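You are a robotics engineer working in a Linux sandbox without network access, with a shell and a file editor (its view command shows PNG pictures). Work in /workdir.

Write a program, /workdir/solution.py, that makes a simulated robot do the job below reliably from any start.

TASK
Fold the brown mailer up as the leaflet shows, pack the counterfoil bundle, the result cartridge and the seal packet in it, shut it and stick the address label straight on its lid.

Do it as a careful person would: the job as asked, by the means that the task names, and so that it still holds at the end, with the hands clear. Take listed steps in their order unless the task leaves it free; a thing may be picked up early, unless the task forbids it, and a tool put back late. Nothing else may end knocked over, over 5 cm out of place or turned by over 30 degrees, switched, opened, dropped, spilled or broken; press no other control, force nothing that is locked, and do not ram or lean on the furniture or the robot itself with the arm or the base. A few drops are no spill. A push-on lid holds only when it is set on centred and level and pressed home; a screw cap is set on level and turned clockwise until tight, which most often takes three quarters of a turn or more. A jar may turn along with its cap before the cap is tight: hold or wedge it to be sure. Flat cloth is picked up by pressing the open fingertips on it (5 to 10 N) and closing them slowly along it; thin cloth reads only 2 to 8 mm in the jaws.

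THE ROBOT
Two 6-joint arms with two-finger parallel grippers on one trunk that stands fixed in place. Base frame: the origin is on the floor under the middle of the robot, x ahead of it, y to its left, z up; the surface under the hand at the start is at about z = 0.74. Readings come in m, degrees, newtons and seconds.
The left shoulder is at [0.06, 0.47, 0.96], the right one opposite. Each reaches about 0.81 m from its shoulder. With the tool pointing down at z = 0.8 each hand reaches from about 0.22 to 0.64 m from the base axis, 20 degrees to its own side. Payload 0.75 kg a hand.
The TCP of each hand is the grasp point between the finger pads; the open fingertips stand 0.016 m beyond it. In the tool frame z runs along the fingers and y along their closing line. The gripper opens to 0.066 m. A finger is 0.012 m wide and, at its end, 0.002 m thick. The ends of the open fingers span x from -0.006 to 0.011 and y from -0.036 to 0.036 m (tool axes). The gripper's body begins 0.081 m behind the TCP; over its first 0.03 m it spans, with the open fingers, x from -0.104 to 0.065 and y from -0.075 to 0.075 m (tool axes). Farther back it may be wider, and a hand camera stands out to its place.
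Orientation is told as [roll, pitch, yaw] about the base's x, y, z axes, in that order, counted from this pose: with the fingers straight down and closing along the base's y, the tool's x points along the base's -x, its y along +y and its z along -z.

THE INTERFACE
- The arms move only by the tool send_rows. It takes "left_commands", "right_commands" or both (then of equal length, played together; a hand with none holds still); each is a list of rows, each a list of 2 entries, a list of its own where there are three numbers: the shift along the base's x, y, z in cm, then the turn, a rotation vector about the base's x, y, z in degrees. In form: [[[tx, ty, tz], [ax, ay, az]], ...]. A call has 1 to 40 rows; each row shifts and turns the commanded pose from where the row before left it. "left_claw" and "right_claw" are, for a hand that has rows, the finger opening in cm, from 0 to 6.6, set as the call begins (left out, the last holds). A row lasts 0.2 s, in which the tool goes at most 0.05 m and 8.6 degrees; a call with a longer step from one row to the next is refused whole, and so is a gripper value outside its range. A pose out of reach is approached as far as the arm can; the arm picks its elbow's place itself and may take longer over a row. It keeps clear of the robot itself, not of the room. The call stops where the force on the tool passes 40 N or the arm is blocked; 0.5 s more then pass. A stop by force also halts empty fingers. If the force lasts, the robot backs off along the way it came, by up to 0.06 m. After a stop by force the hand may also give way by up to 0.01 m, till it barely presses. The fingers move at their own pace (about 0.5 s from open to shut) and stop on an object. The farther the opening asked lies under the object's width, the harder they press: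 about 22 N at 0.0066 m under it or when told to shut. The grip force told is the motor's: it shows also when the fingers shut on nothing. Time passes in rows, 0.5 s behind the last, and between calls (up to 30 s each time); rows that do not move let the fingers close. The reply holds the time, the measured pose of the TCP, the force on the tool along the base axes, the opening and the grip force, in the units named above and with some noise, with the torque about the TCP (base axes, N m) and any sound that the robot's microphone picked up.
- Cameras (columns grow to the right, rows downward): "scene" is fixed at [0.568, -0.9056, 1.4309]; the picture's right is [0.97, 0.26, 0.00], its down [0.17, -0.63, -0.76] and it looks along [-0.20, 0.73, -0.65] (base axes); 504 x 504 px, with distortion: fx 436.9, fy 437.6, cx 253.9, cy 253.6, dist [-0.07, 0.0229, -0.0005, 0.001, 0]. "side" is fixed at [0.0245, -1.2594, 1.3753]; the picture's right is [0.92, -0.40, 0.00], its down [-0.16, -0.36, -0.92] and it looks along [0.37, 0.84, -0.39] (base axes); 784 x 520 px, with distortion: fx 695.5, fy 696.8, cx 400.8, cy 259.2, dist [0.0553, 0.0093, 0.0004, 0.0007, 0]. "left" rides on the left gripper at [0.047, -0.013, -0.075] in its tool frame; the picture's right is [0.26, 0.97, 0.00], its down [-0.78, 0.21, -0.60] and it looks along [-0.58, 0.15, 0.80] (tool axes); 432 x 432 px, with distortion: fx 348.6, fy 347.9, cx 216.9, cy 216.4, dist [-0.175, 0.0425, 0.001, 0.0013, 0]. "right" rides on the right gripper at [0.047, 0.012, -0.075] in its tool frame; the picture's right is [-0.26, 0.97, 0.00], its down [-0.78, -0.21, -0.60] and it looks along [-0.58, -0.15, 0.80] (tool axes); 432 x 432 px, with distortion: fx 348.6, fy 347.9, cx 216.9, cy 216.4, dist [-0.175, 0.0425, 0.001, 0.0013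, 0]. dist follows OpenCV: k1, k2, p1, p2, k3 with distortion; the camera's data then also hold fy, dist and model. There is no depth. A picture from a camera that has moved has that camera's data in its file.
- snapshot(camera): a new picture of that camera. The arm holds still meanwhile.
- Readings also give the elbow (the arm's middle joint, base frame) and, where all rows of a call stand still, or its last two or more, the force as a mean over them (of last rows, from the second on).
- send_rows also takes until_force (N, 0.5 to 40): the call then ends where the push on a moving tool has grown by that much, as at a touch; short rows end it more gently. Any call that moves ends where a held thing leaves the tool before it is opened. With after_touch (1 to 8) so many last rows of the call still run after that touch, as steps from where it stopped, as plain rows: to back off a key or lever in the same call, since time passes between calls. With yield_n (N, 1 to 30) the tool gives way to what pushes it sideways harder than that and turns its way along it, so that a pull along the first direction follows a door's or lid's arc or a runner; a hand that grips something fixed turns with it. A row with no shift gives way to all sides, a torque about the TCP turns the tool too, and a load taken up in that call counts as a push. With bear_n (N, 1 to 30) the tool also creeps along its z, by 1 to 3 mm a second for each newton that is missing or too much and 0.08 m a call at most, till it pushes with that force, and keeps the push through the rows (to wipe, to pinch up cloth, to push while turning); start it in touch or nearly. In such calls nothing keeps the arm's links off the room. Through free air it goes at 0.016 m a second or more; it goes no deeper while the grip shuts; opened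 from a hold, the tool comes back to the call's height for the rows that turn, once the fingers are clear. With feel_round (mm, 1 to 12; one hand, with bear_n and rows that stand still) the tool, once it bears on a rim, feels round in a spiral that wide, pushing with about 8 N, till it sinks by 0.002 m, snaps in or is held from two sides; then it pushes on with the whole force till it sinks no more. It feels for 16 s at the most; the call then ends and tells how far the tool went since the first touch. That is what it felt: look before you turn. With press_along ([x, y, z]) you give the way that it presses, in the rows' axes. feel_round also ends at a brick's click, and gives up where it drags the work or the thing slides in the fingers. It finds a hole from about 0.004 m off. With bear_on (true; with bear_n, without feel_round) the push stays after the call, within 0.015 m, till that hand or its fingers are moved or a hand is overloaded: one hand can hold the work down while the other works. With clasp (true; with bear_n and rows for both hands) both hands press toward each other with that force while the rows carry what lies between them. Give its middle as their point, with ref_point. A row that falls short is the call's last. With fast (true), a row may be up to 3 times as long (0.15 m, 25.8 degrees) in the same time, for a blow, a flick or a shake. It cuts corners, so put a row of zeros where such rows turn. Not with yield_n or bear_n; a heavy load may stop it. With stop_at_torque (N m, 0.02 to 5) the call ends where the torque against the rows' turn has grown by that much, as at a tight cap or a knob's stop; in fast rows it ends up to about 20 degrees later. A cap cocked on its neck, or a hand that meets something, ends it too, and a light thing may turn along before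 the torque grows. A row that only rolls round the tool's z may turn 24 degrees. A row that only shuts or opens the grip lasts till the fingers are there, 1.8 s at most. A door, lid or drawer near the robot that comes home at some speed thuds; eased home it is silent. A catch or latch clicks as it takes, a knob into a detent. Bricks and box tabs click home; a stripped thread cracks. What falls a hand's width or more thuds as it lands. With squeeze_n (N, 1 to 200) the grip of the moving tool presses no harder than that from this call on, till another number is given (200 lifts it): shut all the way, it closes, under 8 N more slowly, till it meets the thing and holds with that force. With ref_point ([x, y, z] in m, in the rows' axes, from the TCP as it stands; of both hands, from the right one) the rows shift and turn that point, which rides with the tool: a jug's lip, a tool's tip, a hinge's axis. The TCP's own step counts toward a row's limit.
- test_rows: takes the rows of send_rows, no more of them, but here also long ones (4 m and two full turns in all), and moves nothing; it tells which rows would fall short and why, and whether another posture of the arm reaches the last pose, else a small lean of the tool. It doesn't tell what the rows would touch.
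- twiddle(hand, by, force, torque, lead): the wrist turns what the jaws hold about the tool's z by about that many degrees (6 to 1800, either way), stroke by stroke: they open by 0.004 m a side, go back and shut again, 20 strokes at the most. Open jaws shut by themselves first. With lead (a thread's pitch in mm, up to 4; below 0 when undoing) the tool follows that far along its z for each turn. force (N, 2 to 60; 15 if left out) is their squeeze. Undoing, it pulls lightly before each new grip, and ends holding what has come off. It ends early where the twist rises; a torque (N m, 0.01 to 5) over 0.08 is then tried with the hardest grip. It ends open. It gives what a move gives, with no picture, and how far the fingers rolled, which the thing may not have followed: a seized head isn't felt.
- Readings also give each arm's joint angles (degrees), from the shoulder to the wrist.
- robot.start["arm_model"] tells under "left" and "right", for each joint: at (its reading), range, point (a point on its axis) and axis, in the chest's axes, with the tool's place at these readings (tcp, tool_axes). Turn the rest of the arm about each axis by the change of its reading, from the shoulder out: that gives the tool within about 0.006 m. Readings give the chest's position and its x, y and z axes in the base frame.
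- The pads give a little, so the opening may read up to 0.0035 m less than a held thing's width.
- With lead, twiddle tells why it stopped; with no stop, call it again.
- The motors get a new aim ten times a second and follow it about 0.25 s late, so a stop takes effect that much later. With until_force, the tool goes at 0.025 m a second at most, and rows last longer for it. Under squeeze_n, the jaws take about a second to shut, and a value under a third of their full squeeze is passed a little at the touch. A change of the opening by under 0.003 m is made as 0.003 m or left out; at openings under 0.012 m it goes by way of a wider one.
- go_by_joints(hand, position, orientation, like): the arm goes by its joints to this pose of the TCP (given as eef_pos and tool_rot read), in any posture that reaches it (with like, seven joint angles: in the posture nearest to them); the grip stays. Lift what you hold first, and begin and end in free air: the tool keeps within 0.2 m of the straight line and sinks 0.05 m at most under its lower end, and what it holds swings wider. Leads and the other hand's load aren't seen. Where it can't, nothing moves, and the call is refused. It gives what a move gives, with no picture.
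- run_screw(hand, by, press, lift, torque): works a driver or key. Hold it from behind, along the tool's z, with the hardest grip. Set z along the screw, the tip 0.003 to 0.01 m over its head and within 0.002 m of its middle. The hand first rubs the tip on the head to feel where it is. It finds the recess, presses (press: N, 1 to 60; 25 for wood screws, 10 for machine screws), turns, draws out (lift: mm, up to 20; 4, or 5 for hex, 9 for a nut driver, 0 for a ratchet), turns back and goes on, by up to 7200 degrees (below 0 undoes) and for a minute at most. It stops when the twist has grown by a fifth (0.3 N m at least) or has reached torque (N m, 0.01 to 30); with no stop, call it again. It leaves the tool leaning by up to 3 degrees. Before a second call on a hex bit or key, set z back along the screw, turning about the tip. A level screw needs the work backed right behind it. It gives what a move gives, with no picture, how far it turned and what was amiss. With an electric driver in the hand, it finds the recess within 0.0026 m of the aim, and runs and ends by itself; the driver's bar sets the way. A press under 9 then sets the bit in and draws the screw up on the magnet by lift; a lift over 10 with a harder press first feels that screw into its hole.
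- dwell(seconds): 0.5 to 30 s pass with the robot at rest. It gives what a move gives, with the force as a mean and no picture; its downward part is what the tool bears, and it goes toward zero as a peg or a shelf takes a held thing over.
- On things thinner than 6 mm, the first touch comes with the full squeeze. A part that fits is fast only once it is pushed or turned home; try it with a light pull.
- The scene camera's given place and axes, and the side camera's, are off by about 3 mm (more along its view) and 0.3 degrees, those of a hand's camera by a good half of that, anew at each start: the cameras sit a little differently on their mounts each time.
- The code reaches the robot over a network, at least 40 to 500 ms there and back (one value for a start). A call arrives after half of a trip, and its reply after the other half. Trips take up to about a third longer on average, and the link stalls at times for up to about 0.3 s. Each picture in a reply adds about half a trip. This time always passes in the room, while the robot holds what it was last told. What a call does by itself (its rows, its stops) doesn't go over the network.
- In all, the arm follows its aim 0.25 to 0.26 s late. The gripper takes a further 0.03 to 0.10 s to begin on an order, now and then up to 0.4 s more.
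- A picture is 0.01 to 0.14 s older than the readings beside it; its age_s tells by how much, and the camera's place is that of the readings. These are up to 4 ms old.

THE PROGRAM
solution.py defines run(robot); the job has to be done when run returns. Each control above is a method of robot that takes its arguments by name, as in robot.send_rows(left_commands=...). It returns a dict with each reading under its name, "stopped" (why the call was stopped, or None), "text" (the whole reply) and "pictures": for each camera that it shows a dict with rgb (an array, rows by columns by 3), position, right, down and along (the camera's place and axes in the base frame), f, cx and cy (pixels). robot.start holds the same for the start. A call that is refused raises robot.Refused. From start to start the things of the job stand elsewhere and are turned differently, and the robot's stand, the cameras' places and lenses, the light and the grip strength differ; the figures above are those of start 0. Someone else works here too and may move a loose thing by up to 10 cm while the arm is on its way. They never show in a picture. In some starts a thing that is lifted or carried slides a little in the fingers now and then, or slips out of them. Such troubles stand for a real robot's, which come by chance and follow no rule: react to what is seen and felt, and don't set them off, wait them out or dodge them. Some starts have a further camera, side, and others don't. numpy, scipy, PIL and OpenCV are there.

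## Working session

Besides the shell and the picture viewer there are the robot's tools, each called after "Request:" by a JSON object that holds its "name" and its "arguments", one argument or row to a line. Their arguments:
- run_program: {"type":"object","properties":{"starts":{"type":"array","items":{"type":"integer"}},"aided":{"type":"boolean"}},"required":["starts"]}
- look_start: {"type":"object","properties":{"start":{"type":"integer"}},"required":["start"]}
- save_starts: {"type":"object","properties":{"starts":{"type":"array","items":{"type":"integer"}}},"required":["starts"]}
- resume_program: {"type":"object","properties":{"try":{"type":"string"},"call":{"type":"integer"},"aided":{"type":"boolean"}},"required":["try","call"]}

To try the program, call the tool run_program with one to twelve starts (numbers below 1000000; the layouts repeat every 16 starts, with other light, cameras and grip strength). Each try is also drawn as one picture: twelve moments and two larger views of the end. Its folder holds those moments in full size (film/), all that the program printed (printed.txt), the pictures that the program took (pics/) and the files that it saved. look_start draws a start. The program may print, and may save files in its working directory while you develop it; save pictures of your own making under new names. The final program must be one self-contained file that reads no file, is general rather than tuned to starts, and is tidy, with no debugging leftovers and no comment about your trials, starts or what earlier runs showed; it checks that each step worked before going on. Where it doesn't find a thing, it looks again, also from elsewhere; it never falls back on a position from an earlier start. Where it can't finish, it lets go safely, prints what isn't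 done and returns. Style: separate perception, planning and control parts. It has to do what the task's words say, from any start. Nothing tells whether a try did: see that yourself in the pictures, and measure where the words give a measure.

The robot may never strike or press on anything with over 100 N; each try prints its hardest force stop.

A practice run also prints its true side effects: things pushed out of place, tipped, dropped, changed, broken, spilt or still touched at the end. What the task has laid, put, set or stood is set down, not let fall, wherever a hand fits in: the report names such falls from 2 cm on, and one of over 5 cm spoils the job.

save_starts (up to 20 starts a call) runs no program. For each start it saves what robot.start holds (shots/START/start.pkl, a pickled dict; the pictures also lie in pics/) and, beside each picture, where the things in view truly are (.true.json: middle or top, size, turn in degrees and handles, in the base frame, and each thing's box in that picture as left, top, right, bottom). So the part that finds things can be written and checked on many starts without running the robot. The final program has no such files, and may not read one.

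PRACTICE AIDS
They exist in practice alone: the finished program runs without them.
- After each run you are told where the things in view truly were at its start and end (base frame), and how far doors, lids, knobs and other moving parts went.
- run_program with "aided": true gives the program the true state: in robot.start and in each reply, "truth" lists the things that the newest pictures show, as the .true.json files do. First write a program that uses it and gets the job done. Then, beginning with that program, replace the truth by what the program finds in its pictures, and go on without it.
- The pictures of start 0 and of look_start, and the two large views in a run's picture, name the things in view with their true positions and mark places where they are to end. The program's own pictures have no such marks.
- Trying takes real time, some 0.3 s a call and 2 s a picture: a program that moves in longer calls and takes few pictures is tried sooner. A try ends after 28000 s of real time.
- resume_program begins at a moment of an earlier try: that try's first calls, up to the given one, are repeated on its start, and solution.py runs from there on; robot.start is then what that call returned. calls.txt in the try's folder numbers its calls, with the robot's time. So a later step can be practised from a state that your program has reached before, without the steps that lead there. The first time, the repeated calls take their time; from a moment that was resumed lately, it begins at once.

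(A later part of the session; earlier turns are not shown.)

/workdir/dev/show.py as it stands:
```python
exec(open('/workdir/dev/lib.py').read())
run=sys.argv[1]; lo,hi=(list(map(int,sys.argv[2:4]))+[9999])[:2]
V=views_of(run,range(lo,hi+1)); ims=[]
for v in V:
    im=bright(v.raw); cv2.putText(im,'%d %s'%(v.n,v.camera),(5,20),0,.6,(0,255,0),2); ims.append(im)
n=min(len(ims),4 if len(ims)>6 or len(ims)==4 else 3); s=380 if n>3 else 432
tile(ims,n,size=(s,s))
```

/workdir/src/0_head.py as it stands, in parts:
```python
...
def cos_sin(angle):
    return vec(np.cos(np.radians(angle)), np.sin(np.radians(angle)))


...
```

View /workdir/runs/071_start7/film.png

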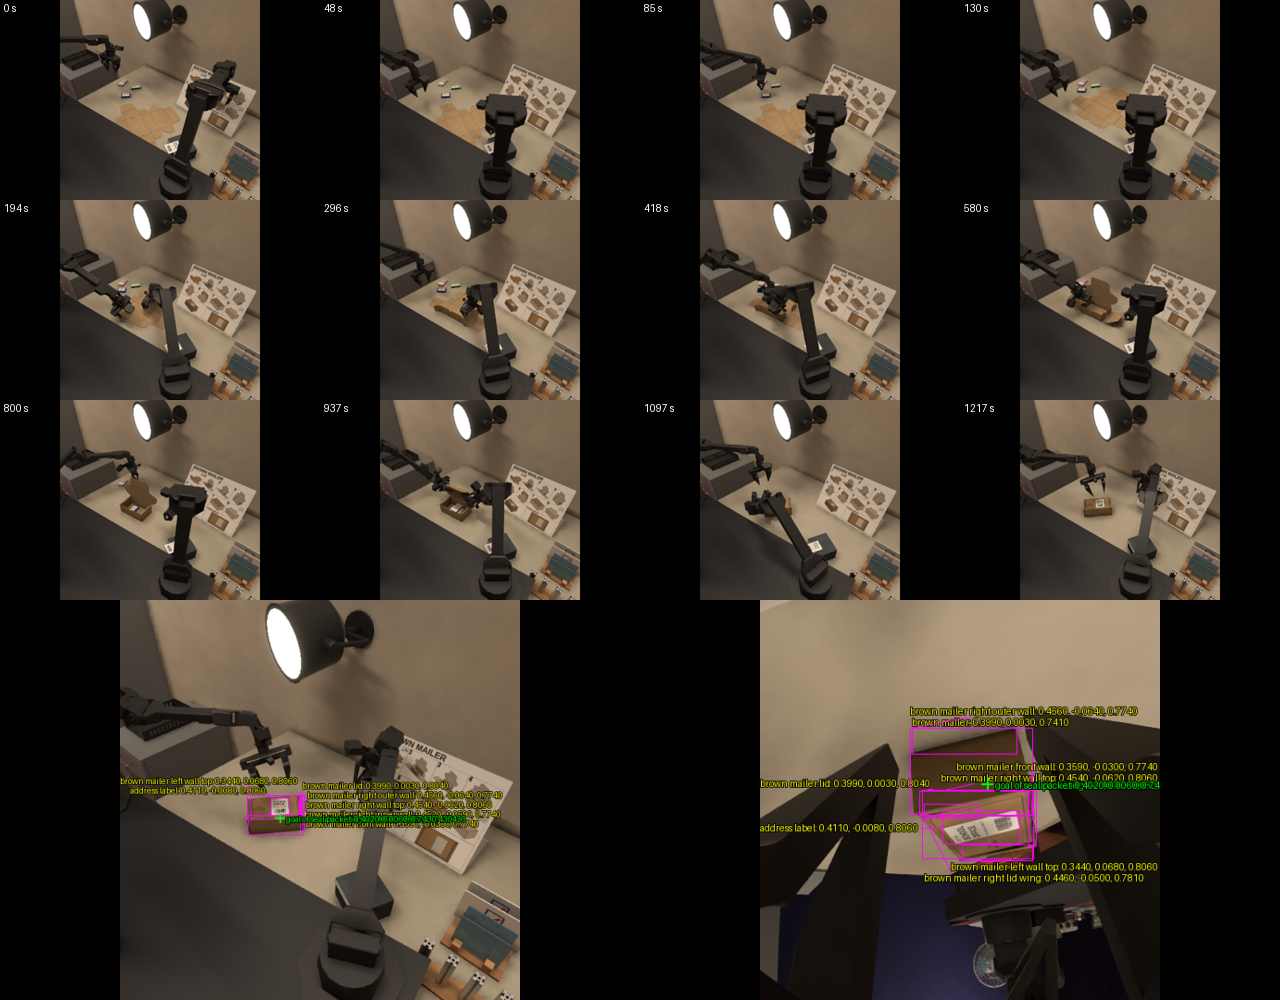

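```bash
cd /workdir && ./ed 4_ <<'E'
    c, n = cos_sin(pitch)
    way_in = ((25, 110), (45 * c, 45 * n + 30), (34 * c, 34 * n - 2), (0, 0))
=====
    way_in = ((25, 110), (38, 40), (20 + abs(yaw) / 5, 1), (0, 0))
E
./build x4 && ./mockall 7 0
```

```text
-- 1   platform send<peel_label 14 478 right
-- 7   platform send<peel_label 13 483 right
-- 8 EXC Failure('the right hand cannot reach [185. 570. 130.]') [('f', 2186), ('address', 2088), ('insist', 1261), ('stick_label', 1999), ('turn_box_for', 1928), ('slide', 79), ('slide_to', 1387), ('locating', 2170), ('locate', 1368), ('move', 1241), ('m
```

Request:
{"name": "run_program", "arguments": {
  "starts": [17,18,21,22,25,26,27,28],
  "aided": true
}}

```text
start 17: the program ran to its end; ended at 1273 s after 532 calls; force stops 0; side effects: none; picture: runs/072_start17/film.png
truly, at the start (base frame, m): brown mailer middle [0.339, -0.114, 0.741], turned -98.0 degrees; counterfoil bundle middle [0.519, 0.205, 0.748], turned 155.0 degrees; brown mailer inside top [0.343, -0.115, 0.743], turned -98.0 degrees; result cartridge middle [0.379, 0.19, 0.748], turned -8.0 degrees; seal packet middle [0.498, 0.073, 0.748], turned 111.0 degrees; address label middle [0.29, -0.432, 0.815], turned -108.0 degrees; brown mailer left inner wall middle [0.366, 0.076, 0.741], turned to -0.0 degrees (shut 90.0, open 0.0); brown mailer left wall top middle [0.361, 0.041, 0.741], turned to -0.0 degrees (shut 90.0, open 0.0); brown mailer left outer wall middle [0.356, 0.006, 0.741], turned to -0.0 degrees (shut 90.0, open 0.0); brown mailer right back ear middle [0.405, -0.232, 0.741], turned to 0.0 degrees (shut 90.0, open 0.0); brown mailer right outer wall middle [0.321, -0.234, 0.741], turned to -0.0 degrees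 (shut 90.0, open 0.0); brown mailer right wall top middle [0.316, -0.269, 0.741], turned to -0.0 degrees (shut 90.0, open 0.0); brown mailer left front ear middle [0.273, 0.004, 0.741], turned to -0.0 degrees (shut 90.0, open 0.0); brown mailer right inner wall middle [0.311, -0.304, 0.741], turned to -0.0 degrees (shut 90.0, open 0.0); brown mailer right lid wing middle [0.489, -0.238, 0.741], turned to 0.0 degrees (shut 90.0, open 0.0); brown mailer back wall middle [0.422, -0.126, 0.741], turned to -0.0 degrees (shut 90.0, open 0.0)
truly, at the end (base frame, m): brown mailer middle [0.385, -0.002, 0.741], turned -51.0 degrees; counterfoil bundle middle [0.386, 0.002, 0.768], turned 41.0 degrees; brown mailer inside top [0.388, 0.001, 0.743], turned -51.0 degrees; result cartridge middle [0.367, 0.023, 0.751], turned -142.0 degrees; seal packet middle [0.404, -0.022, 0.751], turned -141.0 degrees; address label middle [0.397, -0.015, 0.806], turned -50.0 degrees; brown mailer lid middle [0.385, -0.001, 0.804], turned to 91.5 degrees (shut 90.0, open 0.0); brown mailer right wall top middle [0.439, -0.067, 0.806], turned to 90.8 degrees (shut 90.0, open 0.0); brown mailer front wall middle [0.345, -0.035, 0.774], turned to 89.2 degrees (shut 90.0, open 0.0); brown mailer tuck flap middle [0.347, -0.033, 0.773], turned to 88.1 degrees (shut 90.0, open 0.0); brown mailer left wall top middle [0.331, 0.064, 0.806], turned to 94.0 degrees (shut 90.0, open 0.0); brown mailer right lid wing middle [0.432, -0.056, 0.781], turned to 103.2 degrees (shut 90.0, open 0.0); brown mailer right front ear middle [0.416, -0.086, 0.773], turned to 89.4 degrees (shut 90.0, open 0.0); brown mailer right inner wall middle [0.437, -0.065, 0.775], turned to 88.5 degrees (shut 90.0, open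 0.0); brown mailer left lid wing middle [0.34, 0.055, 0.781], turned to 101.0 degrees (shut 90.0, open 0.0); brown mailer right outer wall middle [0.441, -0.07, 0.774], turned to 89.6 degrees (shut 90.0, open 0.0)
truly, parts that move: brown mailer left inner wall turns from 90 (shut) to 0 (open) degrees: -0 at the start, -0 to 110.4 on the way, 85.3 at the end; brown mailer left wall top turns from 90 (shut) to 0 (open) degrees: -0 at the start, -0.1 to 99.5 on the way, 94 at the end; brown mailer left outer wall turns from 90 (shut) to 0 (open) degrees: -0 at the start, -0 to 90.4 on the way, 89.6 at the end; brown mailer right back ear turns from 90 (shut) to 0 (open) degrees: 0 at the start, 0 to 172 on the way, 89.5 at the end; brown mailer right outer wall turns from 90 (shut) to 0 (open) degrees: -0 at the start, -0 to 90.4 on the way, 89.6 at the end; brown mailer right wall top turns from 90 (shut) to 0 (open) degrees: -0 at the start, -0.2 to 99.5 on the way, 90.8 at the end; brown mailer left front ear turns from 90 (shut) to 0 (open) degrees: -0 at the start, -40.4 to 172 on the way, 89.5 at the end; brown mailer right inner wall turns from 90 (shut) to 0 (open) degrees: -0 at the start, -0 to 110.5 on the way, 88.5 at the end

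start 18: the program ran to its end; ended at 1138 s after 587 calls; force stops 0; side effects: none; picture: runs/072_start18/film.png
truly, at the start (base frame, m): brown mailer middle [0.293, -0.131, 0.741], turned -93.0 degrees; counterfoil bundle middle [0.423, 0.084, 0.748], turned -125.0 degrees; brown mailer inside top [0.297, -0.132, 0.743], turned -93.0 degrees; result cartridge middle [0.385, 0.256, 0.748], turned -17.0 degrees; seal packet middle [0.53, 0.144, 0.748], turned -9.0 degrees; address label middle [0.42, -0.406, 0.815], turned -76.0 degrees; brown mailer left inner wall middle [0.302, 0.06, 0.741], turned to -0.0 degrees (shut 90.0, open 0.0); brown mailer left wall top middle [0.301, 0.025, 0.741], turned to -0.0 degrees (shut 90.0, open 0.0); brown mailer left outer wall middle [0.299, -0.011, 0.741], turned to -0.0 degrees (shut 90.0, open 0.0); brown mailer right back ear middle [0.369, -0.243, 0.741], turned to 0.0 degrees (shut 90.0, open 0.0); brown mailer left back ear middle [0.38, -0.028, 0.741], turned to 0.0 degrees (shut 90.0, open 0.0); brown mailer back wall middle [0.377, -0.136, 0.741], turned to -0.0 degrees (shut 90.0, open 0.0); brown mailer right outer wall middle [0.286, -0.252, 0.741], turned to -0.0 degrees (shut 90.0, open 0.0); brown mailer right lid wing middle [0.453, -0.241, 0.741], turned to 0.0 degrees (shut 90.0, open 0.0); brown mailer right wall top middle [0.285, -0.288, 0.741], turned to -0.0 degrees (shut 90.0, open 0.0); brown mailer lid middle [0.459, -0.14, 0.741], turned to -0.0 degrees (shut 90.0, open 0.0)
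truly, at the end (base frame, m): brown mailer middle [0.397, 0.004, 0.741], turned -87.0 degrees; counterfoil bundle middle [0.399, 0.003, 0.768], turned -178.0 degrees; brown mailer inside top [0.401, 0.004, 0.743], turned -87.0 degrees; result cartridge middle [0.399, 0.032, 0.751], turned 180.0 degrees; seal packet middle [0.4, -0.023, 0.751], turned 2.0 degrees; address label middle [0.4, -0.017, 0.806], turned -84.0 degrees; brown mailer lid middle [0.397, 0.004, 0.804], turned to 91.5 degrees (shut 90.0, open 0.0); brown mailer right wall top middle [0.402, -0.081, 0.806], turned to 92.7 degrees (shut 90.0, open 0.0); brown mailer front wall middle [0.345, 0.001, 0.774], turned to 89.2 degrees (shut 90.0, open 0.0); brown mailer tuck flap middle [0.348, 0.001, 0.773], turned to 88.1 degrees (shut 90.0, open 0.0); brown mailer left wall top middle [0.393, 0.089, 0.806], turned to 94.7 degrees (shut 90.0, open 0.0); brown mailer right lid wing middle [0.403, -0.068, 0.781], turned to 103.1 degrees (shut 90.0, open 0.0); brown mailer right front ear middle [0.372, -0.083, 0.773], turned to 89.4 degrees (shut 90.0, open 0.0); brown mailer right inner wall middle [0.401, -0.078, 0.775], turned to 86.6 degrees (shut 90.0, open 0.0); brown mailer right outer wall middle [0.402, -0.085, 0.774], turned to 89.6 degrees (shut 90.0, open 0.0); brown mailer left lid wing middle [0.395, 0.077, 0.781], turned to 99.6 degrees (shut 90.0, open 0.0)
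truly, parts that move: brown mailer left inner wall turns from 90 (shut) to 0 (open) degrees: -0 at the start, -0 to 111.2 on the way, 84.6 at the end; brown mailer left wall top turns from 90 (shut) to 0 (open) degrees: -0 at the start, -0.2 to 99.6 on the way, 94.7 at the end; brown mailer left outer wall turns from 90 (shut) to 0 (open) degrees: -0 at the start, -0 to 90.4 on the way, 89.6 at the end; brown mailer right back ear turns from 90 (shut) to 0 (open) degrees: 0 at the start, 0 to 172 on the way, 89.5 at the end; brown mailer left back ear turns from 90 (shut) to 0 (open) degrees: 0 at the start, 0 to 172 on the way, 89.5 at the end; brown mailer back wall turns from 90 (shut) to 0 (open) degrees: -0 at the start, -0 to 92.7 on the way, 91.2 at the end; brown mailer right outer wall turns from 90 (shut) to 0 (open) degrees: -0 at the start, -0 to 90.4 on the way, 89.6 at the end; brown mailer right lid wing turns from 90 (shut) to 0 (open) degrees: 0 at the start, -1.4 to 172 on the way, 103.1 at the end

start 21: the program ran to its end; ended at 1045 s after 529 calls; force stops 0; side effects: none; picture: runs/072_start21/film.png
truly, at the start (base frame, m): brown mailer middle [0.343, 0.082, 0.741], turned -57.0 degrees; counterfoil bundle middle [0.525, 0.414, 0.748], turned 104.0 degrees; brown mailer inside top [0.346, 0.084, 0.743], turned -57.0 degrees; result cartridge middle [0.375, 0.373, 0.748], turned -33.0 degrees; seal packet middle [0.64, 0.316, 0.748], turned 129.0 degrees; address label middle [0.471, -0.371, 0.815], turned -60.0 degrees; brown mailer left back ear middle [0.354, 0.217, 0.741], turned to 0.0 degrees (shut 90.0, open 0.0); brown mailer left lid wing middle [0.428, 0.256, 0.741], turned to 0.0 degrees (shut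 90.0, open 0.0); brown mailer left wall top middle [0.258, 0.214, 0.741], turned to -0.0 degrees (shut 90.0, open 0.0); brown mailer left inner wall middle [0.239, 0.243, 0.741], turned to -0.0 degrees (shut 90.0, open 0.0); brown mailer left outer wall middle [0.277, 0.183, 0.741], turned to -0.0 degrees (shut 90.0, open 0.0); brown mailer back wall middle [0.413, 0.127, 0.741], turned to -0.0 degrees (shut 90.0, open 0.0); brown mailer lid middle [0.483, 0.172, 0.741], turned to -0.0 degrees (shut 90.0, open 0.0); brown mailer front wall middle [0.272, 0.036, 0.741], turned to 0.0 degrees (shut 90.0, open 0.0); brown mailer right front ear middle [0.331, -0.053, 0.741], turned to -0.0 degrees (shut 90.0, open 0.0); brown mailer tuck flap middle [0.549, 0.214, 0.741], turned to -0.0 degrees (shut 90.0, open 0.0)
truly, at the end (base frame, m): brown mailer middle [0.386, -0.005, 0.741], turned -86.0 degrees; counterfoil bundle middle [0.392, -0.002, 0.768], turned -176.0 degrees; brown mailer inside top [0.39, -0.005, 0.743], turned -86.0 degrees; result cartridge middle [0.387, 0.03, 0.751], turned 179.0 degrees; seal packet middle [0.389, -0.028, 0.751], turned -177.0 degrees; address label middle [0.386, -0.023, 0.806], turned -85.0 degrees; brown mailer lid middle [0.386, -0.005, 0.804], turned to 91.5 degrees (shut 90.0, open 0.0); brown mailer right wall top middle [0.391, -0.09, 0.806], turned to 91.5 degrees (shut 90.0, open 0.0); brown mailer front wall middle [0.334, -0.008, 0.774], turned to 89.2 degrees (shut 90.0, open 0.0); brown mailer tuck flap middle [0.337, -0.008, 0.773], turned to 88.1 degrees (shut 90.0, open 0.0); brown mailer left wall top middle [0.38, 0.08, 0.806], turned to 92.9 degrees (shut 90.0, open 0.0); brown mailer right lid wing middle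 [0.392, -0.076, 0.781], turned to 103.2 degrees (shut 90.0, open 0.0); brown mailer right front ear middle [0.362, -0.092, 0.773], turned to 89.4 degrees (shut 90.0, open 0.0); brown mailer right inner wall middle [0.391, -0.086, 0.775], turned to 87.9 degrees (shut 90.0, open 0.0); brown mailer right outer wall middle [0.391, -0.093, 0.774], turned to 89.6 degrees (shut 90.0, open 0.0); brown mailer left lid wing middle [0.383, 0.068, 0.781], turned to 99.3 degrees (shut 90.0, open 0.0)
truly, parts that move: brown mailer left back ear turns from 90 (shut) to 0 (open) degrees: 0 at the start, 0 to 172 on the way, 89.5 at the end; brown mailer left lid wing turns from 90 (shut) to 0 (open) degrees: 0 at the start, 0 to 172 on the way, 99.3 at the end; brown mailer left wall top turns from 90 (shut) to 0 (open) degrees: -0 at the start, -0.3 to 99.7 on the way, 92.9 at the end; brown mailer left inner wall turns from 90 (shut) to 0 (open) degrees: -0 at the start, -0 to 111.3 on the way, 86.5 at the end; brown mailer left outer wall turns from 90 (shut) to 0 (open) degrees: -0 at the start, -0 to 90.4 on the way, 89.6 at the end; brown mailer back wall turns from 90 (shut) to 0 (open) degrees: -0 at the start, -0 to 91.2 on the way, 91.2 at the end; brown mailer lid turns from 90 (shut) to 0 (open) degrees: -0 at the start, -0.8 to 91.5 on the way, 91.5 at the end; brown mailer front wall turns from 90 (shut) to 0 (open) degrees: 0 at the start, 0 to 152.1 on the way, 89.2 at the end

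start 22: the program ran to its end; ended at 1105 s after 532 calls; force stops 0; side effects: none; picture: runs/072_start22/film.png
truly, at the start (base frame, m): brown mailer middle [0.324, -0.209, 0.741], turned -112.0 degrees; counterfoil bundle middle [0.336, 0.127, 0.748], turned 67.0 degrees; brown mailer inside top [0.328, -0.21, 0.743], turned -112.0 degrees; result cartridge middle [0.465, 0.159, 0.748], turned -58.0 degrees; seal packet middle [0.5, -0.058, 0.748], turned 157.0 degrees; address label middle [0.385, -0.461, 0.815], turned -103.0 degrees; brown mailer back wall middle [0.403, -0.24, 0.741], turned to -0.0 degrees (shut 90.0, open 0.0); brown mailer right back ear middle [0.362, -0.339, 0.741], turned to 0.0 degrees (shut 90.0, open 0.0); brown mailer left inner wall middle [0.395, -0.03, 0.741], turned to -0.0 degrees (shut 90.0, open 0.0); brown mailer lid middle [0.479, -0.27, 0.741], turned to -0.0 degrees (shut 90.0, open 0.0); brown mailer right lid wing middle [0.442, -0.364, 0.741], turned to 0.0 degrees (shut 90.0, open 0.0); brown mailer right outer wall middle [0.28, -0.321, 0.741], turned to -0.0 degrees (shut 90.0, open 0.0); brown mailer left wall top middle [0.382, -0.063, 0.741], turned to -0.0 degrees (shut 90.0, open 0.0); brown mailer right wall top middle [0.267, -0.354, 0.741], turned to -0.0 degrees (shut 90.0, open 0.0); brown mailer left front ear middle [0.287, -0.078, 0.741], turned to -0.0 degrees (shut 90.0, open 0.0); brown mailer left outer wall middle [0.369, -0.096, 0.741], turned to -0.0 degrees (shut 90.0, open 0.0)
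truly, at the end (base frame, m): brown mailer middle [0.394, -0.007, 0.741], turned -74.0 degrees; counterfoil bundle middle [0.4, -0.013, 0.768], turned 21.0 degrees; brown mailer inside top [0.398, -0.006, 0.743], turned -74.0 degrees; result cartridge middle [0.387, 0.019, 0.751], turned 15.0 degrees; seal packet middle [0.407, -0.034, 0.751], turned -163.0 degrees; address label middle [0.399, -0.023, 0.806], turned -75.0 degrees; brown mailer lid middle [0.394, -0.007, 0.804], turned to 91.5 degrees (shut 90.0, open 0.0); brown mailer right wall top middle [0.418, -0.089, 0.806], turned to 93.3 degrees (shut 90.0, open 0.0); brown mailer front wall middle [0.344, -0.022, 0.774], turned to 89.2 degrees (shut 90.0, open 0.0); brown mailer tuck flap middle [0.347, -0.021, 0.773], turned to 88.1 degrees (shut 90.0, open 0.0); brown mailer left wall top middle [0.37, 0.074, 0.806], turned to 94.5 degrees (shut 90.0, open 0.0); brown mailer right lid wing middle [0.416, -0.076, 0.781], turned to 103.0 degrees (shut 90.0, open 0.0); brown mailer right front ear middle [0.39, -0.097, 0.773], turned to 89.4 degrees (shut 90.0, open 0.0); brown mailer right inner wall middle [0.417, -0.086, 0.774], turned to 86.0 degrees (shut 90.0, open 0.0); brown mailer left lid wing middle [0.375, 0.063, 0.781], turned to 99.6 degrees (shut 90.0, open 0.0); brown mailer right outer wall middle [0.419, -0.092, 0.774], turned to 89.6 degrees (shut 90.0, open 0.0)
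truly, parts that move: brown mailer back wall turns from 90 (shut) to 0 (open) degrees: -0 at the start, -0 to 91.2 on the way, 91.2 at the end; brown mailer right back ear turns from 90 (shut) to 0 (open) degrees: 0 at the start, 0 to 172 on the way, 89.5 at the end; brown mailer left inner wall turns from 90 (shut) to 0 (open) degrees: -0 at the start, -0 to 110.5 on the way, 84.8 at the end; brown mailer lid turns from 90 (shut) to 0 (open) degrees: -0 at the start, -0.7 to 91.5 on the way, 91.5 at the end; brown mailer right lid wing turns from 90 (shut) to 0 (open) degrees: 0 at the start, -1.3 to 172 on the way, 103 at the end; brown mailer right outer wall turns from 90 (shut) to 0 (open) degrees: -0 at the start, -0 to 90.4 on the way, 89.6 at the end; brown mailer left wall top turns from 90 (shut) to 0 (open) degrees: -0 at the start, -0.1 to 99.6 on the way, 94.5 at the end; brown mailer right wall top turns from 90 (shut) to 0 (open) degrees: -0 at the start, -0.1 to 98.3 on the way, 93.3 at the end

start 25: the program ran to its end; ended at 1115 s after 570 calls; force stops 0; side effects: none; picture: runs/072_start25/film.png
truly, at the start (base frame, m): brown mailer middle [0.349, -0.103, 0.741], turned -60.0 degrees; counterfoil bundle middle [0.337, 0.168, 0.748], turned 15.0 degrees; brown mailer inside top [0.353, -0.101, 0.743], turned -60.0 degrees; result cartridge middle [0.635, 0.259, 0.748], turned 70.0 degrees; seal packet middle [0.549, 0.15, 0.748], turned -122.0 degrees; address label middle [0.555, -0.419, 0.815], turned -100.0 degrees; brown mailer front wall middle [0.277, -0.145, 0.741], turned to 0.0 degrees (shut 90.0, open 0.0); brown mailer right front ear middle [0.332, -0.237, 0.741], turned to -0.0 degrees (shut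 90.0, open 0.0); brown mailer right outer wall middle [0.41, -0.207, 0.741], turned to -0.0 degrees (shut 90.0, open 0.0); brown mailer back wall middle [0.422, -0.061, 0.741], turned to -0.0 degrees (shut 90.0, open 0.0); brown mailer left front ear middle [0.224, -0.051, 0.741], turned to -0.0 degrees (shut 90.0, open 0.0); brown mailer right wall top middle [0.428, -0.238, 0.741], turned to -0.0 degrees (shut 90.0, open 0.0); brown mailer left outer wall middle [0.288, 0.002, 0.741], turned to -0.0 degrees (shut 90.0, open 0.0); brown mailer right back ear middle [0.475, -0.154, 0.741], turned to 0.0 degrees (shut 90.0, open 0.0); brown mailer left back ear middle [0.367, 0.032, 0.741], turned to 0.0 degrees (shut 90.0, open 0.0); brown mailer right inner wall middle [0.446, -0.269, 0.741], turned to -0.0 degrees (shut 90.0, open 0.0)
truly, at the end (base frame, m): brown mailer middle [0.403, 0.002, 0.741], turned -86.0 degrees; counterfoil bundle middle [0.408, 0.001, 0.768], turned -176.0 degrees; brown mailer inside top [0.407, 0.002, 0.743], turned -86.0 degrees; result cartridge middle [0.403, 0.028, 0.751], turned -179.0 degrees; seal packet middle [0.409, -0.026, 0.751], turned 4.0 degrees; address label middle [0.404, -0.016, 0.806], turned -85.0 degrees; brown mailer lid middle [0.404, 0.002, 0.804], turned to 91.5 degrees (shut 90.0, open 0.0); brown mailer right wall top middle [0.409, -0.083, 0.807], turned to 89.3 degrees (shut 90.0, open 0.0); brown mailer front wall middle [0.351, -0.002, 0.774], turned to 89.2 degrees (shut 90.0, open 0.0); brown mailer tuck flap middle [0.354, -0.001, 0.773], turned to 88.1 degrees (shut 90.0, open 0.0); brown mailer left wall top middle [0.397, 0.087, 0.806], turned to 91.2 degrees (shut 90.0, open 0.0); brown mailer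 right lid wing middle [0.41, -0.069, 0.781], turned to 103.2 degrees (shut 90.0, open 0.0); brown mailer right front ear middle [0.38, -0.085, 0.773], turned to 89.4 degrees (shut 90.0, open 0.0); brown mailer right inner wall middle [0.409, -0.079, 0.775], turned to 90.1 degrees (shut 90.0, open 0.0); brown mailer left lid wing middle [0.4, 0.075, 0.781], turned to 99.9 degrees (shut 90.0, open 0.0); brown mailer right outer wall middle [0.409, -0.086, 0.774], turned to 89.6 degrees (shut 90.0, open 0.0)
truly, parts that move: brown mailer front wall turns from 90 (shut) to 0 (open) degrees: 0 at the start, 0 to 153.9 on the way, 89.2 at the end; brown mailer right front ear turns from 90 (shut) to 0 (open) degrees: -0 at the start, -55 to 172 on the way, 89.4 at the end; brown mailer right outer wall turns from 90 (shut) to 0 (open) degrees: -0 at the start, -0 to 90.4 on the way, 89.6 at the end; brown mailer back wall turns from 90 (shut) to 0 (open) degrees: -0 at the start, -0 to 91.2 on the way, 91.2 at the end; brown mailer left front ear turns from 90 (shut) to 0 (open) degrees: -0 at the start, -55 to 172 on the way, 89.4 at the end; brown mailer right wall top turns from 90 (shut) to 0 (open) degrees: -0 at the start, -0.1 to 99.6 on the way, 89.3 at the end; brown mailer left outer wall turns from 90 (shut) to 0 (open) degrees: -0 at the start, -0 to 90.4 on the way, 89.6 at the end; brown mailer right back ear turns from 90 (shut) to 0 (open) degrees: 0 at the start, 0 to 172 on the way, 89.5 at the end

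start 26: the program ran to its end; ended at 897 s after 460 calls; force stops 0; side effects: none; picture: runs/072_start26/film.png
truly, at the start (base frame, m): brown mailer middle [0.316, -0.02, 0.741], turned -115.0 degrees; counterfoil bundle middle [0.254, 0.283, 0.748], turned 102.0 degrees; brown mailer inside top [0.32, -0.022, 0.743], turned -115.0 degrees; result cartridge middle [0.361, 0.35, 0.748], turned 107.0 degrees; seal packet middle [0.476, 0.249, 0.748], turned 10.0 degrees; address label middle [0.409, -0.392, 0.815], turned -93.0 degrees; brown mailer back wall middle [0.392, -0.056, 0.741], turned to -0.0 degrees (shut 90.0, open 0.0); brown mailer right back ear middle [0.346, -0.153, 0.741], turned to 0.0 degrees (shut 90.0, open 0.0); brown mailer right outer wall middle [0.265, -0.13, 0.741], turned to -0.0 degrees (shut 90.0, open 0.0); brown mailer left inner wall middle [0.397, 0.154, 0.741], turned to -0.0 degrees (shut 90.0, open 0.0); brown mailer lid middle [0.467, -0.09, 0.741], turned to -0.0 degrees (shut 90.0, open 0.0); brown mailer right wall top middle [0.25, -0.163, 0.741], turned to -0.0 degrees (shut 90.0, open 0.0); brown mailer right lid wing middle [0.424, -0.182, 0.741], turned to 0.0 degrees (shut 90.0, open 0.0); brown mailer front wall middle [0.24, 0.015, 0.741], turned to 0.0 degrees (shut 90.0, open 0.0); brown mailer left back ear middle [0.436, 0.043, 0.741], turned to 0.0 degrees (shut 90.0, open 0.0); brown mailer right front ear middle [0.196, -0.083, 0.741], turned to -0.0 degrees (shut 90.0, open 0.0)
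truly, at the end (base frame, m): brown mailer middle [0.383, 0.003, 0.741], turned -91.0 degrees; counterfoil bundle middle [0.387, 0.002, 0.768], turned 0.0 degrees; brown mailer inside top [0.387, 0.003, 0.743], turned -91.0 degrees; result cartridge middle [0.386, 0.031, 0.751], turned -5.0 degrees; seal packet middle [0.385, -0.025, 0.751], turned -1.0 degrees; address label middle [0.383, -0.017, 0.806], turned -93.0 degrees; brown mailer lid middle [0.383, 0.003, 0.804], turned to 91.5 degrees (shut 90.0, open 0.0); brown mailer right wall top middle [0.382, -0.082, 0.806], turned to 93.1 degrees (shut 90.0, open 0.0); brown mailer front wall middle [0.331, 0.004, 0.774], turned to 89.2 degrees (shut 90.0, open 0.0); brown mailer tuck flap middle [0.334, 0.004, 0.773], turned to 88.1 degrees (shut 90.0, open 0.0); brown mailer left wall top middle [0.384, 0.088, 0.806], turned to 94.1 degrees (shut 90.0, open 0.0); brown mailer right lid wing middle [0.384, -0.068, 0.781], turned to 103.2 degrees (shut 90.0, open 0.0); brown mailer right front ear middle [0.353, -0.082, 0.773], turned to 89.4 degrees (shut 90.0, open 0.0); brown mailer right inner wall middle [0.382, -0.078, 0.774], turned to 86.3 degrees (shut 90.0, open 0.0); brown mailer left lid wing middle [0.385, 0.076, 0.781], turned to 99.3 degrees (shut 90.0, open 0.0); brown mailer right outer wall middle [0.382, -0.085, 0.774], turned to 89.6 degrees (shut 90.0, open 0.0)
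truly, parts that move: brown mailer back wall turns from 90 (shut) to 0 (open) degrees: -0 at the start, -0 to 91.2 on the way, 91.2 at the end; brown mailer right back ear turns from 90 (shut) to 0 (open) degrees: 0 at the start, 0 to 172 on the way, 89.5 at the end; brown mailer right outer wall turns from 90 (shut) to 0 (open) degrees: -0 at the start, -0 to 90.4 on the way, 89.6 at the end; brown mailer left inner wall turns from 90 (shut) to 0 (open) degrees: -0 at the start, -0 to 109 on the way, 85.3 at the end; brown mailer lid turns from 90 (shut) to 0 (open) degrees: -0 at the start, -1.4 to 91.5 on the way, 91.5 at the end; brown mailer right wall top turns from 90 (shut) to 0 (open) degrees: -0 at the start, -0.3 to 99.3 on the way, 93.1 at the end; brown mailer right lid wing turns from 90 (shut) to 0 (open) degrees: 0 at the start, 0 to 172 on the way, 103.2 at the end; brown mailer front wall turns from 90 (shut) to 0 (open) degrees: 0 at the start, 0 to 150 on the way, 89.2 at the end

start 27: the program ran to its end; ended at 1000 s after 444 calls; force stops 0; side effects: none; picture: runs/072_start27/film.png
truly, at the start (base frame, m): brown mailer middle [0.376, -0.014, 0.741], turned -52.0 degrees; counterfoil bundle middle [0.432, 0.277, 0.748], turned -93.0 degrees; brown mailer inside top [0.379, -0.011, 0.743], turned -52.0 degrees; result cartridge middle [0.317, 0.323, 0.748], turned -52.0 degrees; seal packet middle [0.53, 0.314, 0.748], turned 5.0 degrees; address label middle [0.593, -0.252, 0.815], turned -62.0 degrees; brown mailer left lid wing middle [0.445, 0.168, 0.741], turned to 0.0 degrees (shut 90.0, open 0.0); brown mailer left back ear middle [0.375, 0.122, 0.741], turned to 0.0 degrees (shut 90.0, open 0.0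); brown mailer left inner wall middle [0.258, 0.138, 0.741], turned to -0.0 degrees (shut 90.0, open 0.0); brown mailer front wall middle [0.31, -0.065, 0.741], turned to 0.0 degrees (shut 90.0, open 0.0); brown mailer left front ear middle [0.245, 0.02, 0.741], turned to -0.0 degrees (shut 90.0, open 0.0); brown mailer left wall top middle [0.28, 0.11, 0.741], turned to -0.0 degrees (shut 90.0, open 0.0); brown mailer left outer wall middle [0.302, 0.082, 0.741], turned to -0.0 degrees (shut 90.0, open 0.0); brown mailer right front ear middle [0.377, -0.149, 0.741], turned to -0.0 degrees (shut 90.0, open 0.0); brown mailer back wall middle [0.442, 0.038, 0.741], turned to -0.0 degrees (shut 90.0, open 0.0); brown mailer lid middle [0.507, 0.089, 0.741], turned to -0.0 degrees (shut 90.0, open 0.0)
truly, at the end (base frame, m): brown mailer middle [0.376, -0.058, 0.741], turned -59.0 degrees; counterfoil bundle middle [0.368, -0.051, 0.768], turned -148.0 degrees; brown mailer inside top [0.38, -0.056, 0.743], turned -59.0 degrees; result cartridge middle [0.35, -0.025, 0.751], turned -152.0 degrees; seal packet middle [0.383, -0.08, 0.751], turned 29.0 degrees; address label middle [0.593, -0.252, 0.815], turned -62.0 degrees; brown mailer left lid wing middle [0.346, 0.041, 0.849], turned to -6.4 degrees (shut 90.0, open 0.0); label feeder middle [0.633, -0.23, 0.777], turned -62.0 degrees; brown mailer left wall top middle [0.333, 0.015, 0.806], turned to 93.7 degrees (shut 90.0, open 0.0); brown mailer right wall top middle [0.42, -0.131, 0.807], turned to 87.6 degrees (shut 90.0, open 0.0); brown mailer right lid wing middle [0.416, -0.118, 0.834], turned to 102.9 degrees (shut 90.0, open 0.0); brown mailer left outer wall middle [0.331, 0.018, 0.774], turned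 to 89.6 degrees (shut 90.0, open 0.0); brown mailer right outer wall middle [0.421, -0.134, 0.774], turned to 89.6 degrees (shut 90.0, open 0.0); brown mailer left front ear middle [0.308, 0.0, 0.773], turned to 89.4 degrees (shut 90.0, open 0.0); brown mailer right front ear middle [0.395, -0.146, 0.773], turned to 89.4 degrees (shut 90.0, open 0.0); brown mailer left inner wall middle [0.335, 0.012, 0.774], turned to 85.7 degrees (shut 90.0, open 0.0)
truly, parts that move: brown mailer left lid wing turns from 90 (shut) to 0 (open) degrees: 0 at the start, -19.8 to 12 on the way, -6.4 at the end; brown mailer left back ear turns from 90 (shut) to 0 (open) degrees: 0 at the start, 0 to 172 on the way, 89.5 at the end; brown mailer left inner wall turns from 90 (shut) to 0 (open) degrees: -0 at the start, -0 to 111.1 on the way, 85.7 at the end; brown mailer front wall turns from 90 (shut) to 0 (open) degrees: 0 at the start, 0 to 150.5 on the way, 89.4 at the end; brown mailer left front ear turns from 90 (shut) to 0 (open) degrees: -0 at the start, -42.7 to 172 on the way, 89.4 at the end; brown mailer left wall top turns from 90 (shut) to 0 (open) degrees: -0 at the start, -0.2 to 99.5 on the way, 93.7 at the end; brown mailer left outer wall turns from 90 (shut) to 0 (open) degrees: -0 at the start, -0 to 90.4 on the way, 89.6 at the end; brown mailer right front ear turns from 90 (shut) to 0 (open) degrees: -0 at the start, -42.7 to 172 on the way, 89.4 at the end

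start 28: the program ran to its end; ended at 848 s after 416 calls; force stops 0; side effects: returns box lid is still touched; picture: runs/072_start28/film.png
truly, at the start (base frame, m): brown mailer middle [0.345, -0.046, 0.741], turned -53.0 degrees; counterfoil bundle middle [0.44, 0.389, 0.748], turned -6.0 degrees; brown mailer inside top [0.349, -0.043, 0.743], turned -53.0 degrees; result cartridge middle [0.27, 0.313, 0.748], turned 54.0 degrees; seal packet middle [0.56, 0.235, 0.748], turned 133.0 degrees; address label middle [0.505, -0.373, 0.815], turned -70.0 degrees; brown mailer front wall middle [0.279, -0.096, 0.741], turned to 0.0 degrees (shut 90.0, open 0.0); brown mailer left lid wing middle [0.417, 0.135, 0.741], turned to 0.0 degrees (shut 90.0, open 0.0); brown mailer right front ear middle [0.344, -0.181, 0.741], turned to -0.0 degrees (shut 90.0, open 0.0); brown mailer right outer wall middle [0.418, -0.142, 0.741], turned to -0.0 degrees (shut 90.0, open 0.0); brown mailer right wall top middle [0.44, -0.171, 0.741], turned to -0.0 degrees (shut 90.0, open 0.0); brown mailer back wall middle [0.413, 0.005, 0.741], turned to -0.0 degrees (shut 90.0, open 0.0); brown mailer left back ear middle [0.346, 0.09, 0.741], turned to 0.0 degrees (shut 90.0, open 0.0); brown mailer right back ear middle [0.476, -0.082, 0.741], turned to 0.0 degrees (shut 90.0, open 0.0); brown mailer left front ear middle [0.215, -0.009, 0.741], turned to -0.0 degrees (shut 90.0, open 0.0); brown mailer right inner wall middle [0.461, -0.199, 0.741], turned to -0.0 degrees (shut 90.0, open 0.0)
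truly, at the end (base frame, m): brown mailer middle [0.388, -0.001, 0.742], turned -86.0 degrees; counterfoil bundle middle [0.391, -0.002, 0.768], turned -176.0 degrees; brown mailer inside top [0.392, -0.001, 0.743], turned -86.0 degrees; result cartridge middle [0.387, 0.025, 0.752], turned -177.0 degrees; seal packet middle [0.393, -0.028, 0.751], turned -177.0 degrees; address label middle [0.505, -0.373, 0.815], turned -70.0 degrees; brown mailer left lid wing middle [0.435, 0.103, 0.856], turned to 0.0 degrees (shut 90.0, open 0.0); brown mailer lid middle [0.442, 0.002, 0.856], turned to -0.6 degrees (shut 90.0, open 0.0); brown mailer left wall top middle [0.383, 0.084, 0.806], turned to 94.4 degrees (shut 90.0, open 0.0); brown mailer left back ear middle [0.412, 0.085, 0.773], turned to 89.4 degrees (shut 90.0, open 0.0); brown mailer tuck flap middle [0.444, 0.002, 0.935], turned to -0.0 degrees (shut 90.0, open 0.0); brown mailer left inner wall middle [0.383, 0.08, 0.775], turned to 85.0 degrees (shut 90.0, open 0.0); brown mailer left outer wall middle [0.382, 0.087, 0.774], turned to 89.6 degrees (shut 90.0, open 0.0); brown mailer back wall middle [0.44, 0.002, 0.774], turned to 89.3 degrees (shut 90.0, open 0.0); brown mailer left front ear middle [0.354, 0.081, 0.773], turned to 89.4 degrees (shut 90.0, open 0.0); brown mailer front wall middle [0.337, -0.005, 0.774], turned to 89.4 degrees (shut 90.0, open 0.0)
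truly, parts that move: brown mailer front wall turns from 90 (shut) to 0 (open) degrees: 0 at the start, 0 to 148.7 on the way, 89.4 at the end; brown mailer left lid wing turns from 90 (shut) to 0 (open) degrees: 0 at the start, 0 to 0.1 on the way, 0 at the end; brown mailer right front ear turns from 90 (shut) to 0 (open) degrees: -0 at the start, -35.3 to 172 on the way, 89.4 at the end; brown mailer right outer wall turns from 90 (shut) to 0 (open) degrees: -0 at the start, -0 to 90.4 on the way, 89.6 at the end; brown mailer right wall top turns from 90 (shut) to 0 (open) degrees: -0 at the start, -0.2 to 99.7 on the way, 93.3 at the end; brown mailer back wall turns from 90 (shut) to 0 (open) degrees: -0 at the start, -0 to 89.6 on the way, 89.3 at the end; brown mailer left back ear turns from 90 (shut) to 0 (open) degrees: 0 at the start, 0 to 172 on the way, 89.4 at the end; brown mailer right back ear turns from 90 (shut) to 0 (open) degrees: 0 at the start, 0 to 172 on the way, 89.4 at the end
```

```bash
cd /workdir; for s in 27 28; do W=220 ./st 072_start$s flaps | sed -E 's/ (cb|rc|sp)=[-0-9,]+//g'; done; for s in 17 18 21 22 25 26 27 28; do echo "$s: $(grep -B1 '!!' runs/072_start$s/log.txt | grep -v -e '^--' | paste - - | grep -v -e 'heard' | awk '{printf "%s %s; ", $1,$2}') withdraw $(grep -c withdraw runs/072_start$s/log.txt)"; done
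```

```text
== flaps at call 384
387  SEE ag0.77 err 1.4,1.1,-0.0 
389 hold_lid |L -61,52,116 e0,-2,-4 F-2,-4,2 w2 |
392  SEE ag0.77 err 0.8,1.7,-0.2 
394 bend_tuck |R -27,-22,151 e3,4,-4 F0,1,6 w66 | l=3 tf=116 box=-3,376,-3
395 bend_tuck |R 262,-19,237 e1,-1,-3 F-3,5,0 w66 | l=1 tf=60
397  SEE ag0.82 err 1.7,1.0,0.0 bw~91 tf~61
399 fold_wing |R 55,42,115 e3,-2,-5 F5,-5,4 w45 | rlw=130 bw=91
400 fold_wing |R 49,41,115 e2,0,-5 F4,-5,2 w36 | rlw=142
401 fold_wing |R 43,45,115 e1,-1,-5 F2,-2,2 w14 | rlw=164
402 fold_wing |R 44,48,112 e3,0,-8 F0,0,4 w10 | rlw=168
404 fold_lid_fl |L -61,49,116 e2,-3,-4 F1,-1,0 w30 | rlw=172
407  SEE ag0.79 err 0.4,0.7,-0.0 l~2 rlw~172
409 fold_wing |L -53,76,115 e-7,7,-5 F-6,-2,2 w46 | llw=12 l=4 box=9,364,12
410 fold_wing |L -43,70,116 e-3,3,-4 F-4,-3,2 w22 | llw=6
411 fold_wing |L -39,68,115 e-3,0,-5 F-6,-4,2 w0 | l=1 box=7,364,9
414 free_wings |L -40,63,107 e-4,-1,-13 F-4,-2,0 w0 |R 44,48,109 e4,0,-11 F3,-3,0 w12 | box=7,368,9
415 free_wings |L -36,71,116 e-1,0,-4 F5,5,-5 w34 |R 55,38,116 e2,-1,-4 F-1,7,-4 w34 | rlw=142 box=7,362,17
416 free_wings |L -143,116,116 e-2,0,-4 F3,4,-4 w50 |R 167,-15,115 e1,-1,-5 F0,6,-4 w50 | rlw=104 box=5,359,20
419  SEE ag0.90 err 0.4,-0.3,0.2 llw~130 rlw~89
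== shut at call 419
422  SEE ag0.81 err 0.6,0.2,0.1 l~4
423 bear_on_wal |L -87,-8,76 e-3,-1,-4 F-3,-1,2 w56 | llw=2 box=6,361,18
426  SEE ag0.76 err 0.9,0.9,0.3 
428 tuck_in |R 8,37,149 e2,-3,-3 F2,1,13 w52 | llw=-2 l=9 tf=115 bw=89
430 tuck_in |R 8,7,139 e2,0,2 F-3,6,6 w36 | llw=-13 l=19 bw=91
431 tuck_in |R 8,-8,124 e2,1,5 F-1,3,7 w39 | llw=-19 l=32
432 tuck_in |R 6,-16,104 e1,-1,1 F-2,4,4 w47 | llw=-11 l=45
433 tuck_in |R 7,-22,94 e1,-2,1 F-2,1,4 w47 | llw=-16 l=54 tf=113 box=8,364,17
434 tuck_in |R 7,-28,79 e1,0,-1 F0,2,6 w47 | llw=-20 l=68 tf=106
435 tuck_in |R 7,-26,82 e2,2,2 F2,-1,13 w57 | llw=-16 l=64
436 tuck_in |R 5,-44,137 e3,0,-3 F-4,3,-3 w58 | llw=-7 l=41 tf=71 box=15,358,16
437 tuck_in |L -175,-11,107 e-2,0,-5 F3,2,-5 w56 | l=33 tf=66
440  SEE ag0.92 err 0.4,0.5,-0.2 l~34 tf~67
443  SEE ag0.76 err 1.6,0.5,-0.5 l~35
EXC Failure('the left hand cannot reach [-63. 308.  97.]') [('f', 2186), ('shut', 2084), ('insist', 1261), ('tuck_in', 1752), ('bear_on_wall', 1739), ('go', 1245), ('move', 1241), ('move', 1181), ('plan', 1152), ('<genex
== flaps at call 407
410  SEE ag0.78 err 2.0,1.4,-0.3 
415  SEE ag0.73 err 2.1,0.8,-0.5 
EXC Failure('the right hand cannot reach [-31. 428. 253.]') [('f', 2186), ('flaps', 2093), ('fold_lid_flaps', 1720), ('bend_tuck', 1691), ('go', 1245), ('move', 1241), ('move', 1181), ('plan', 1152), ('<genexpr>', 1152),
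17: 365 put_down;  withdraw 8
18:  withdraw 0
21: 329 seat_tab;  withdraw 0
22:  withdraw 0
25: 507 tuck_in;  withdraw 0
26:  withdraw 0
27:  withdraw 0
28:  withdraw 0
```

```bash
cd /workdir && ./lg 072_start17 358 392 | sed -E 's/ LID=[0-9]+//' | cut -c1-200; ./lg 072_start21 329 330| cut -c1-200; ./lg 072_start25 507 508 | cut -c1-200; for s in 17 18 21 22 25 26; do echo "-- $s"; W=100 ./st 072_start$s flaps shut | grep -e fold_wing -e hold_lid | sed -E 's/ (cb|rc|sp)=[-0-9,]+//g' | head -5; done; python3 dev/show.py 072_start27 407 419
```

```text
   .. find_thing ('counte', '-208,517,-23')
   .. find_thing ('counte', '-207,517,-23')
364 take |L -205,137,3 e-1,0,-1 F-2,-3,6 w44 | cb=-207,518,8,-112,0
365 put_down |L -253,117,33 e-70,123,1 F2,2,0 w10 | cb=-217,513,8,-112,0
   !! ['stopped in row 6 (left hand): the held thing left the tool; the commanded pose is now the measured one']
385  SEE ag0.79 err -0.9,0.8,0.1 
   .. find_thing ('counte', '-217,511,-22')
   .. find_thing ('counte', '-220,511,-22')
329 seat_tab |L -84,-16,7 e-1,-3,-6 F3,0,2 w11 | top=69.6 d=8.4 w=10.7
   !! ['stopped in row 1 (left hand): the held thing left the tool; the commanded pose is now the measured one']
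330 seat_tab |L -83,-17,7 e-2,-4,-6 F0,-2,-2 w11 |R 87,19,46 e4,1,-2 F0,1,5 w9 | top=69.5 d=8.4 w=10.7
507 tuck_in |R 7,-25,93 e1,-8,-10 F-1,2,1 w39 | l=63 tf=108 LID=153 box=-2,399,4
   !! ['stopped in row 1 (right hand): the held thing left the tool; the commanded pose is now the measured one']
-- 17
414 hold_lid |L -61,51,118 e0,-2,-2 F-2,-5,2 w2 |
415 hold_lid |L -61,53,118 e0,-2,-2 F-1,-2,12 w2 | box=-4,377,0
424 fold_wing |R 52,40,117 e2,-2,-3 F4,-5,3 w46 | rlw=132 box=-4,378,-2
425 fold_wing |R 46,40,117 e2,0,-3 F5,-5,2 w22 | rlw=150
426 fold_wing |R 46,48,117 e6,2,-2 F7,-6,4 w6 | rlw=172
-- 18
471 fold_wing |R 54,44,117 e3,-1,-3 F3,-7,3 w46 | rlw=132 bw=91
472 fold_wing |R 49,42,117 e4,0,-3 F5,-6,2 w20 | rlw=152 box=-1,394,3
473 fold_wing |R 47,51,117 e6,2,-3 F6,-6,4 w6 | rlw=172 box=-3,393,2
481 fold_wing |L -51,46,117 e-1,-1,-3 F-3,-4,2 w46 | llw=135
482 fold_wing |L -45,44,117 e-2,0,-3 F-4,-4,2 w22 | llw=153 box=-4,395,1
-- 21
431 fold_wing |R 121,94,118 e-3,-3,-3 F2,-4,3 w45 |
432 fold_wing |R 53,43,114 e2,-2,-6 F4,-4,2 w45 | rlw=131
433 fold_wing |R 47,43,116 e2,-1,-4 F5,-5,3 w36 | rlw=142
434 fold_wing |R 42,45,116 e1,-1,-4 F3,-5,2 w18 | rlw=159 box=0,388,3
435 fold_wing |R 41,50,115 e1,1,-5 F1,-3,9 w8 | rlw=172
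-- 22
424 fold_wing |R 53,42,117 e2,-2,-3 F5,-5,1 w46 | rlw=129 box=-7,380,-4
425 fold_wing |R 47,42,117 e2,0,-3 F5,-4,3 w22 | rlw=148
426 fold_wing |R 43,48,117 e3,0,-3 F6,-5,3 w6 | rlw=172
434 fold_wing |L -54,44,117 e-3,0,-3 F-3,-6,2 w46 | llw=133
435 fold_wing |L -48,42,117 e-4,1,-3 F-4,-5,3 w20 | llw=152 box=-9,382,-4
-- 25
455 fold_wing |R 56,42,116 e3,0,-3 F4,-5,2 w46 | rlw=130
456 fold_wing |R 49,40,117 e2,0,-3 F4,-6,3 w22 | rlw=150
457 fold_wing |R 48,49,117 e5,3,-3 F7,-7,5 w6 | rlw=172
458 fold_wing |R 49,48,117 e5,3,-3 F7,-8,10 w6 |
464 fold_wing |L -122,95,118 e0,-1,-2 F-2,-5,2 w46 | box=-4,391,3
-- 26
365 fold_wing |R 51,41,117 e2,-3,-3 F4,-6,2 w46 | rlw=131
366 fold_wing |R 45,42,117 e3,-1,-3 F5,-6,1 w22 | rlw=150
367 fold_wing |R 46,50,117 e6,2,-2 F9,-7,3 w6 | rlw=172 box=-1,381,-1
375 fold_wing |L -54,45,118 e-3,0,-3 F-4,-5,3 w46 | llw=135
376 fold_wing |L -46,42,118 e-2,0,-2 F-5,-4,3 w22 | llw=153 box=-3,383,-2
```

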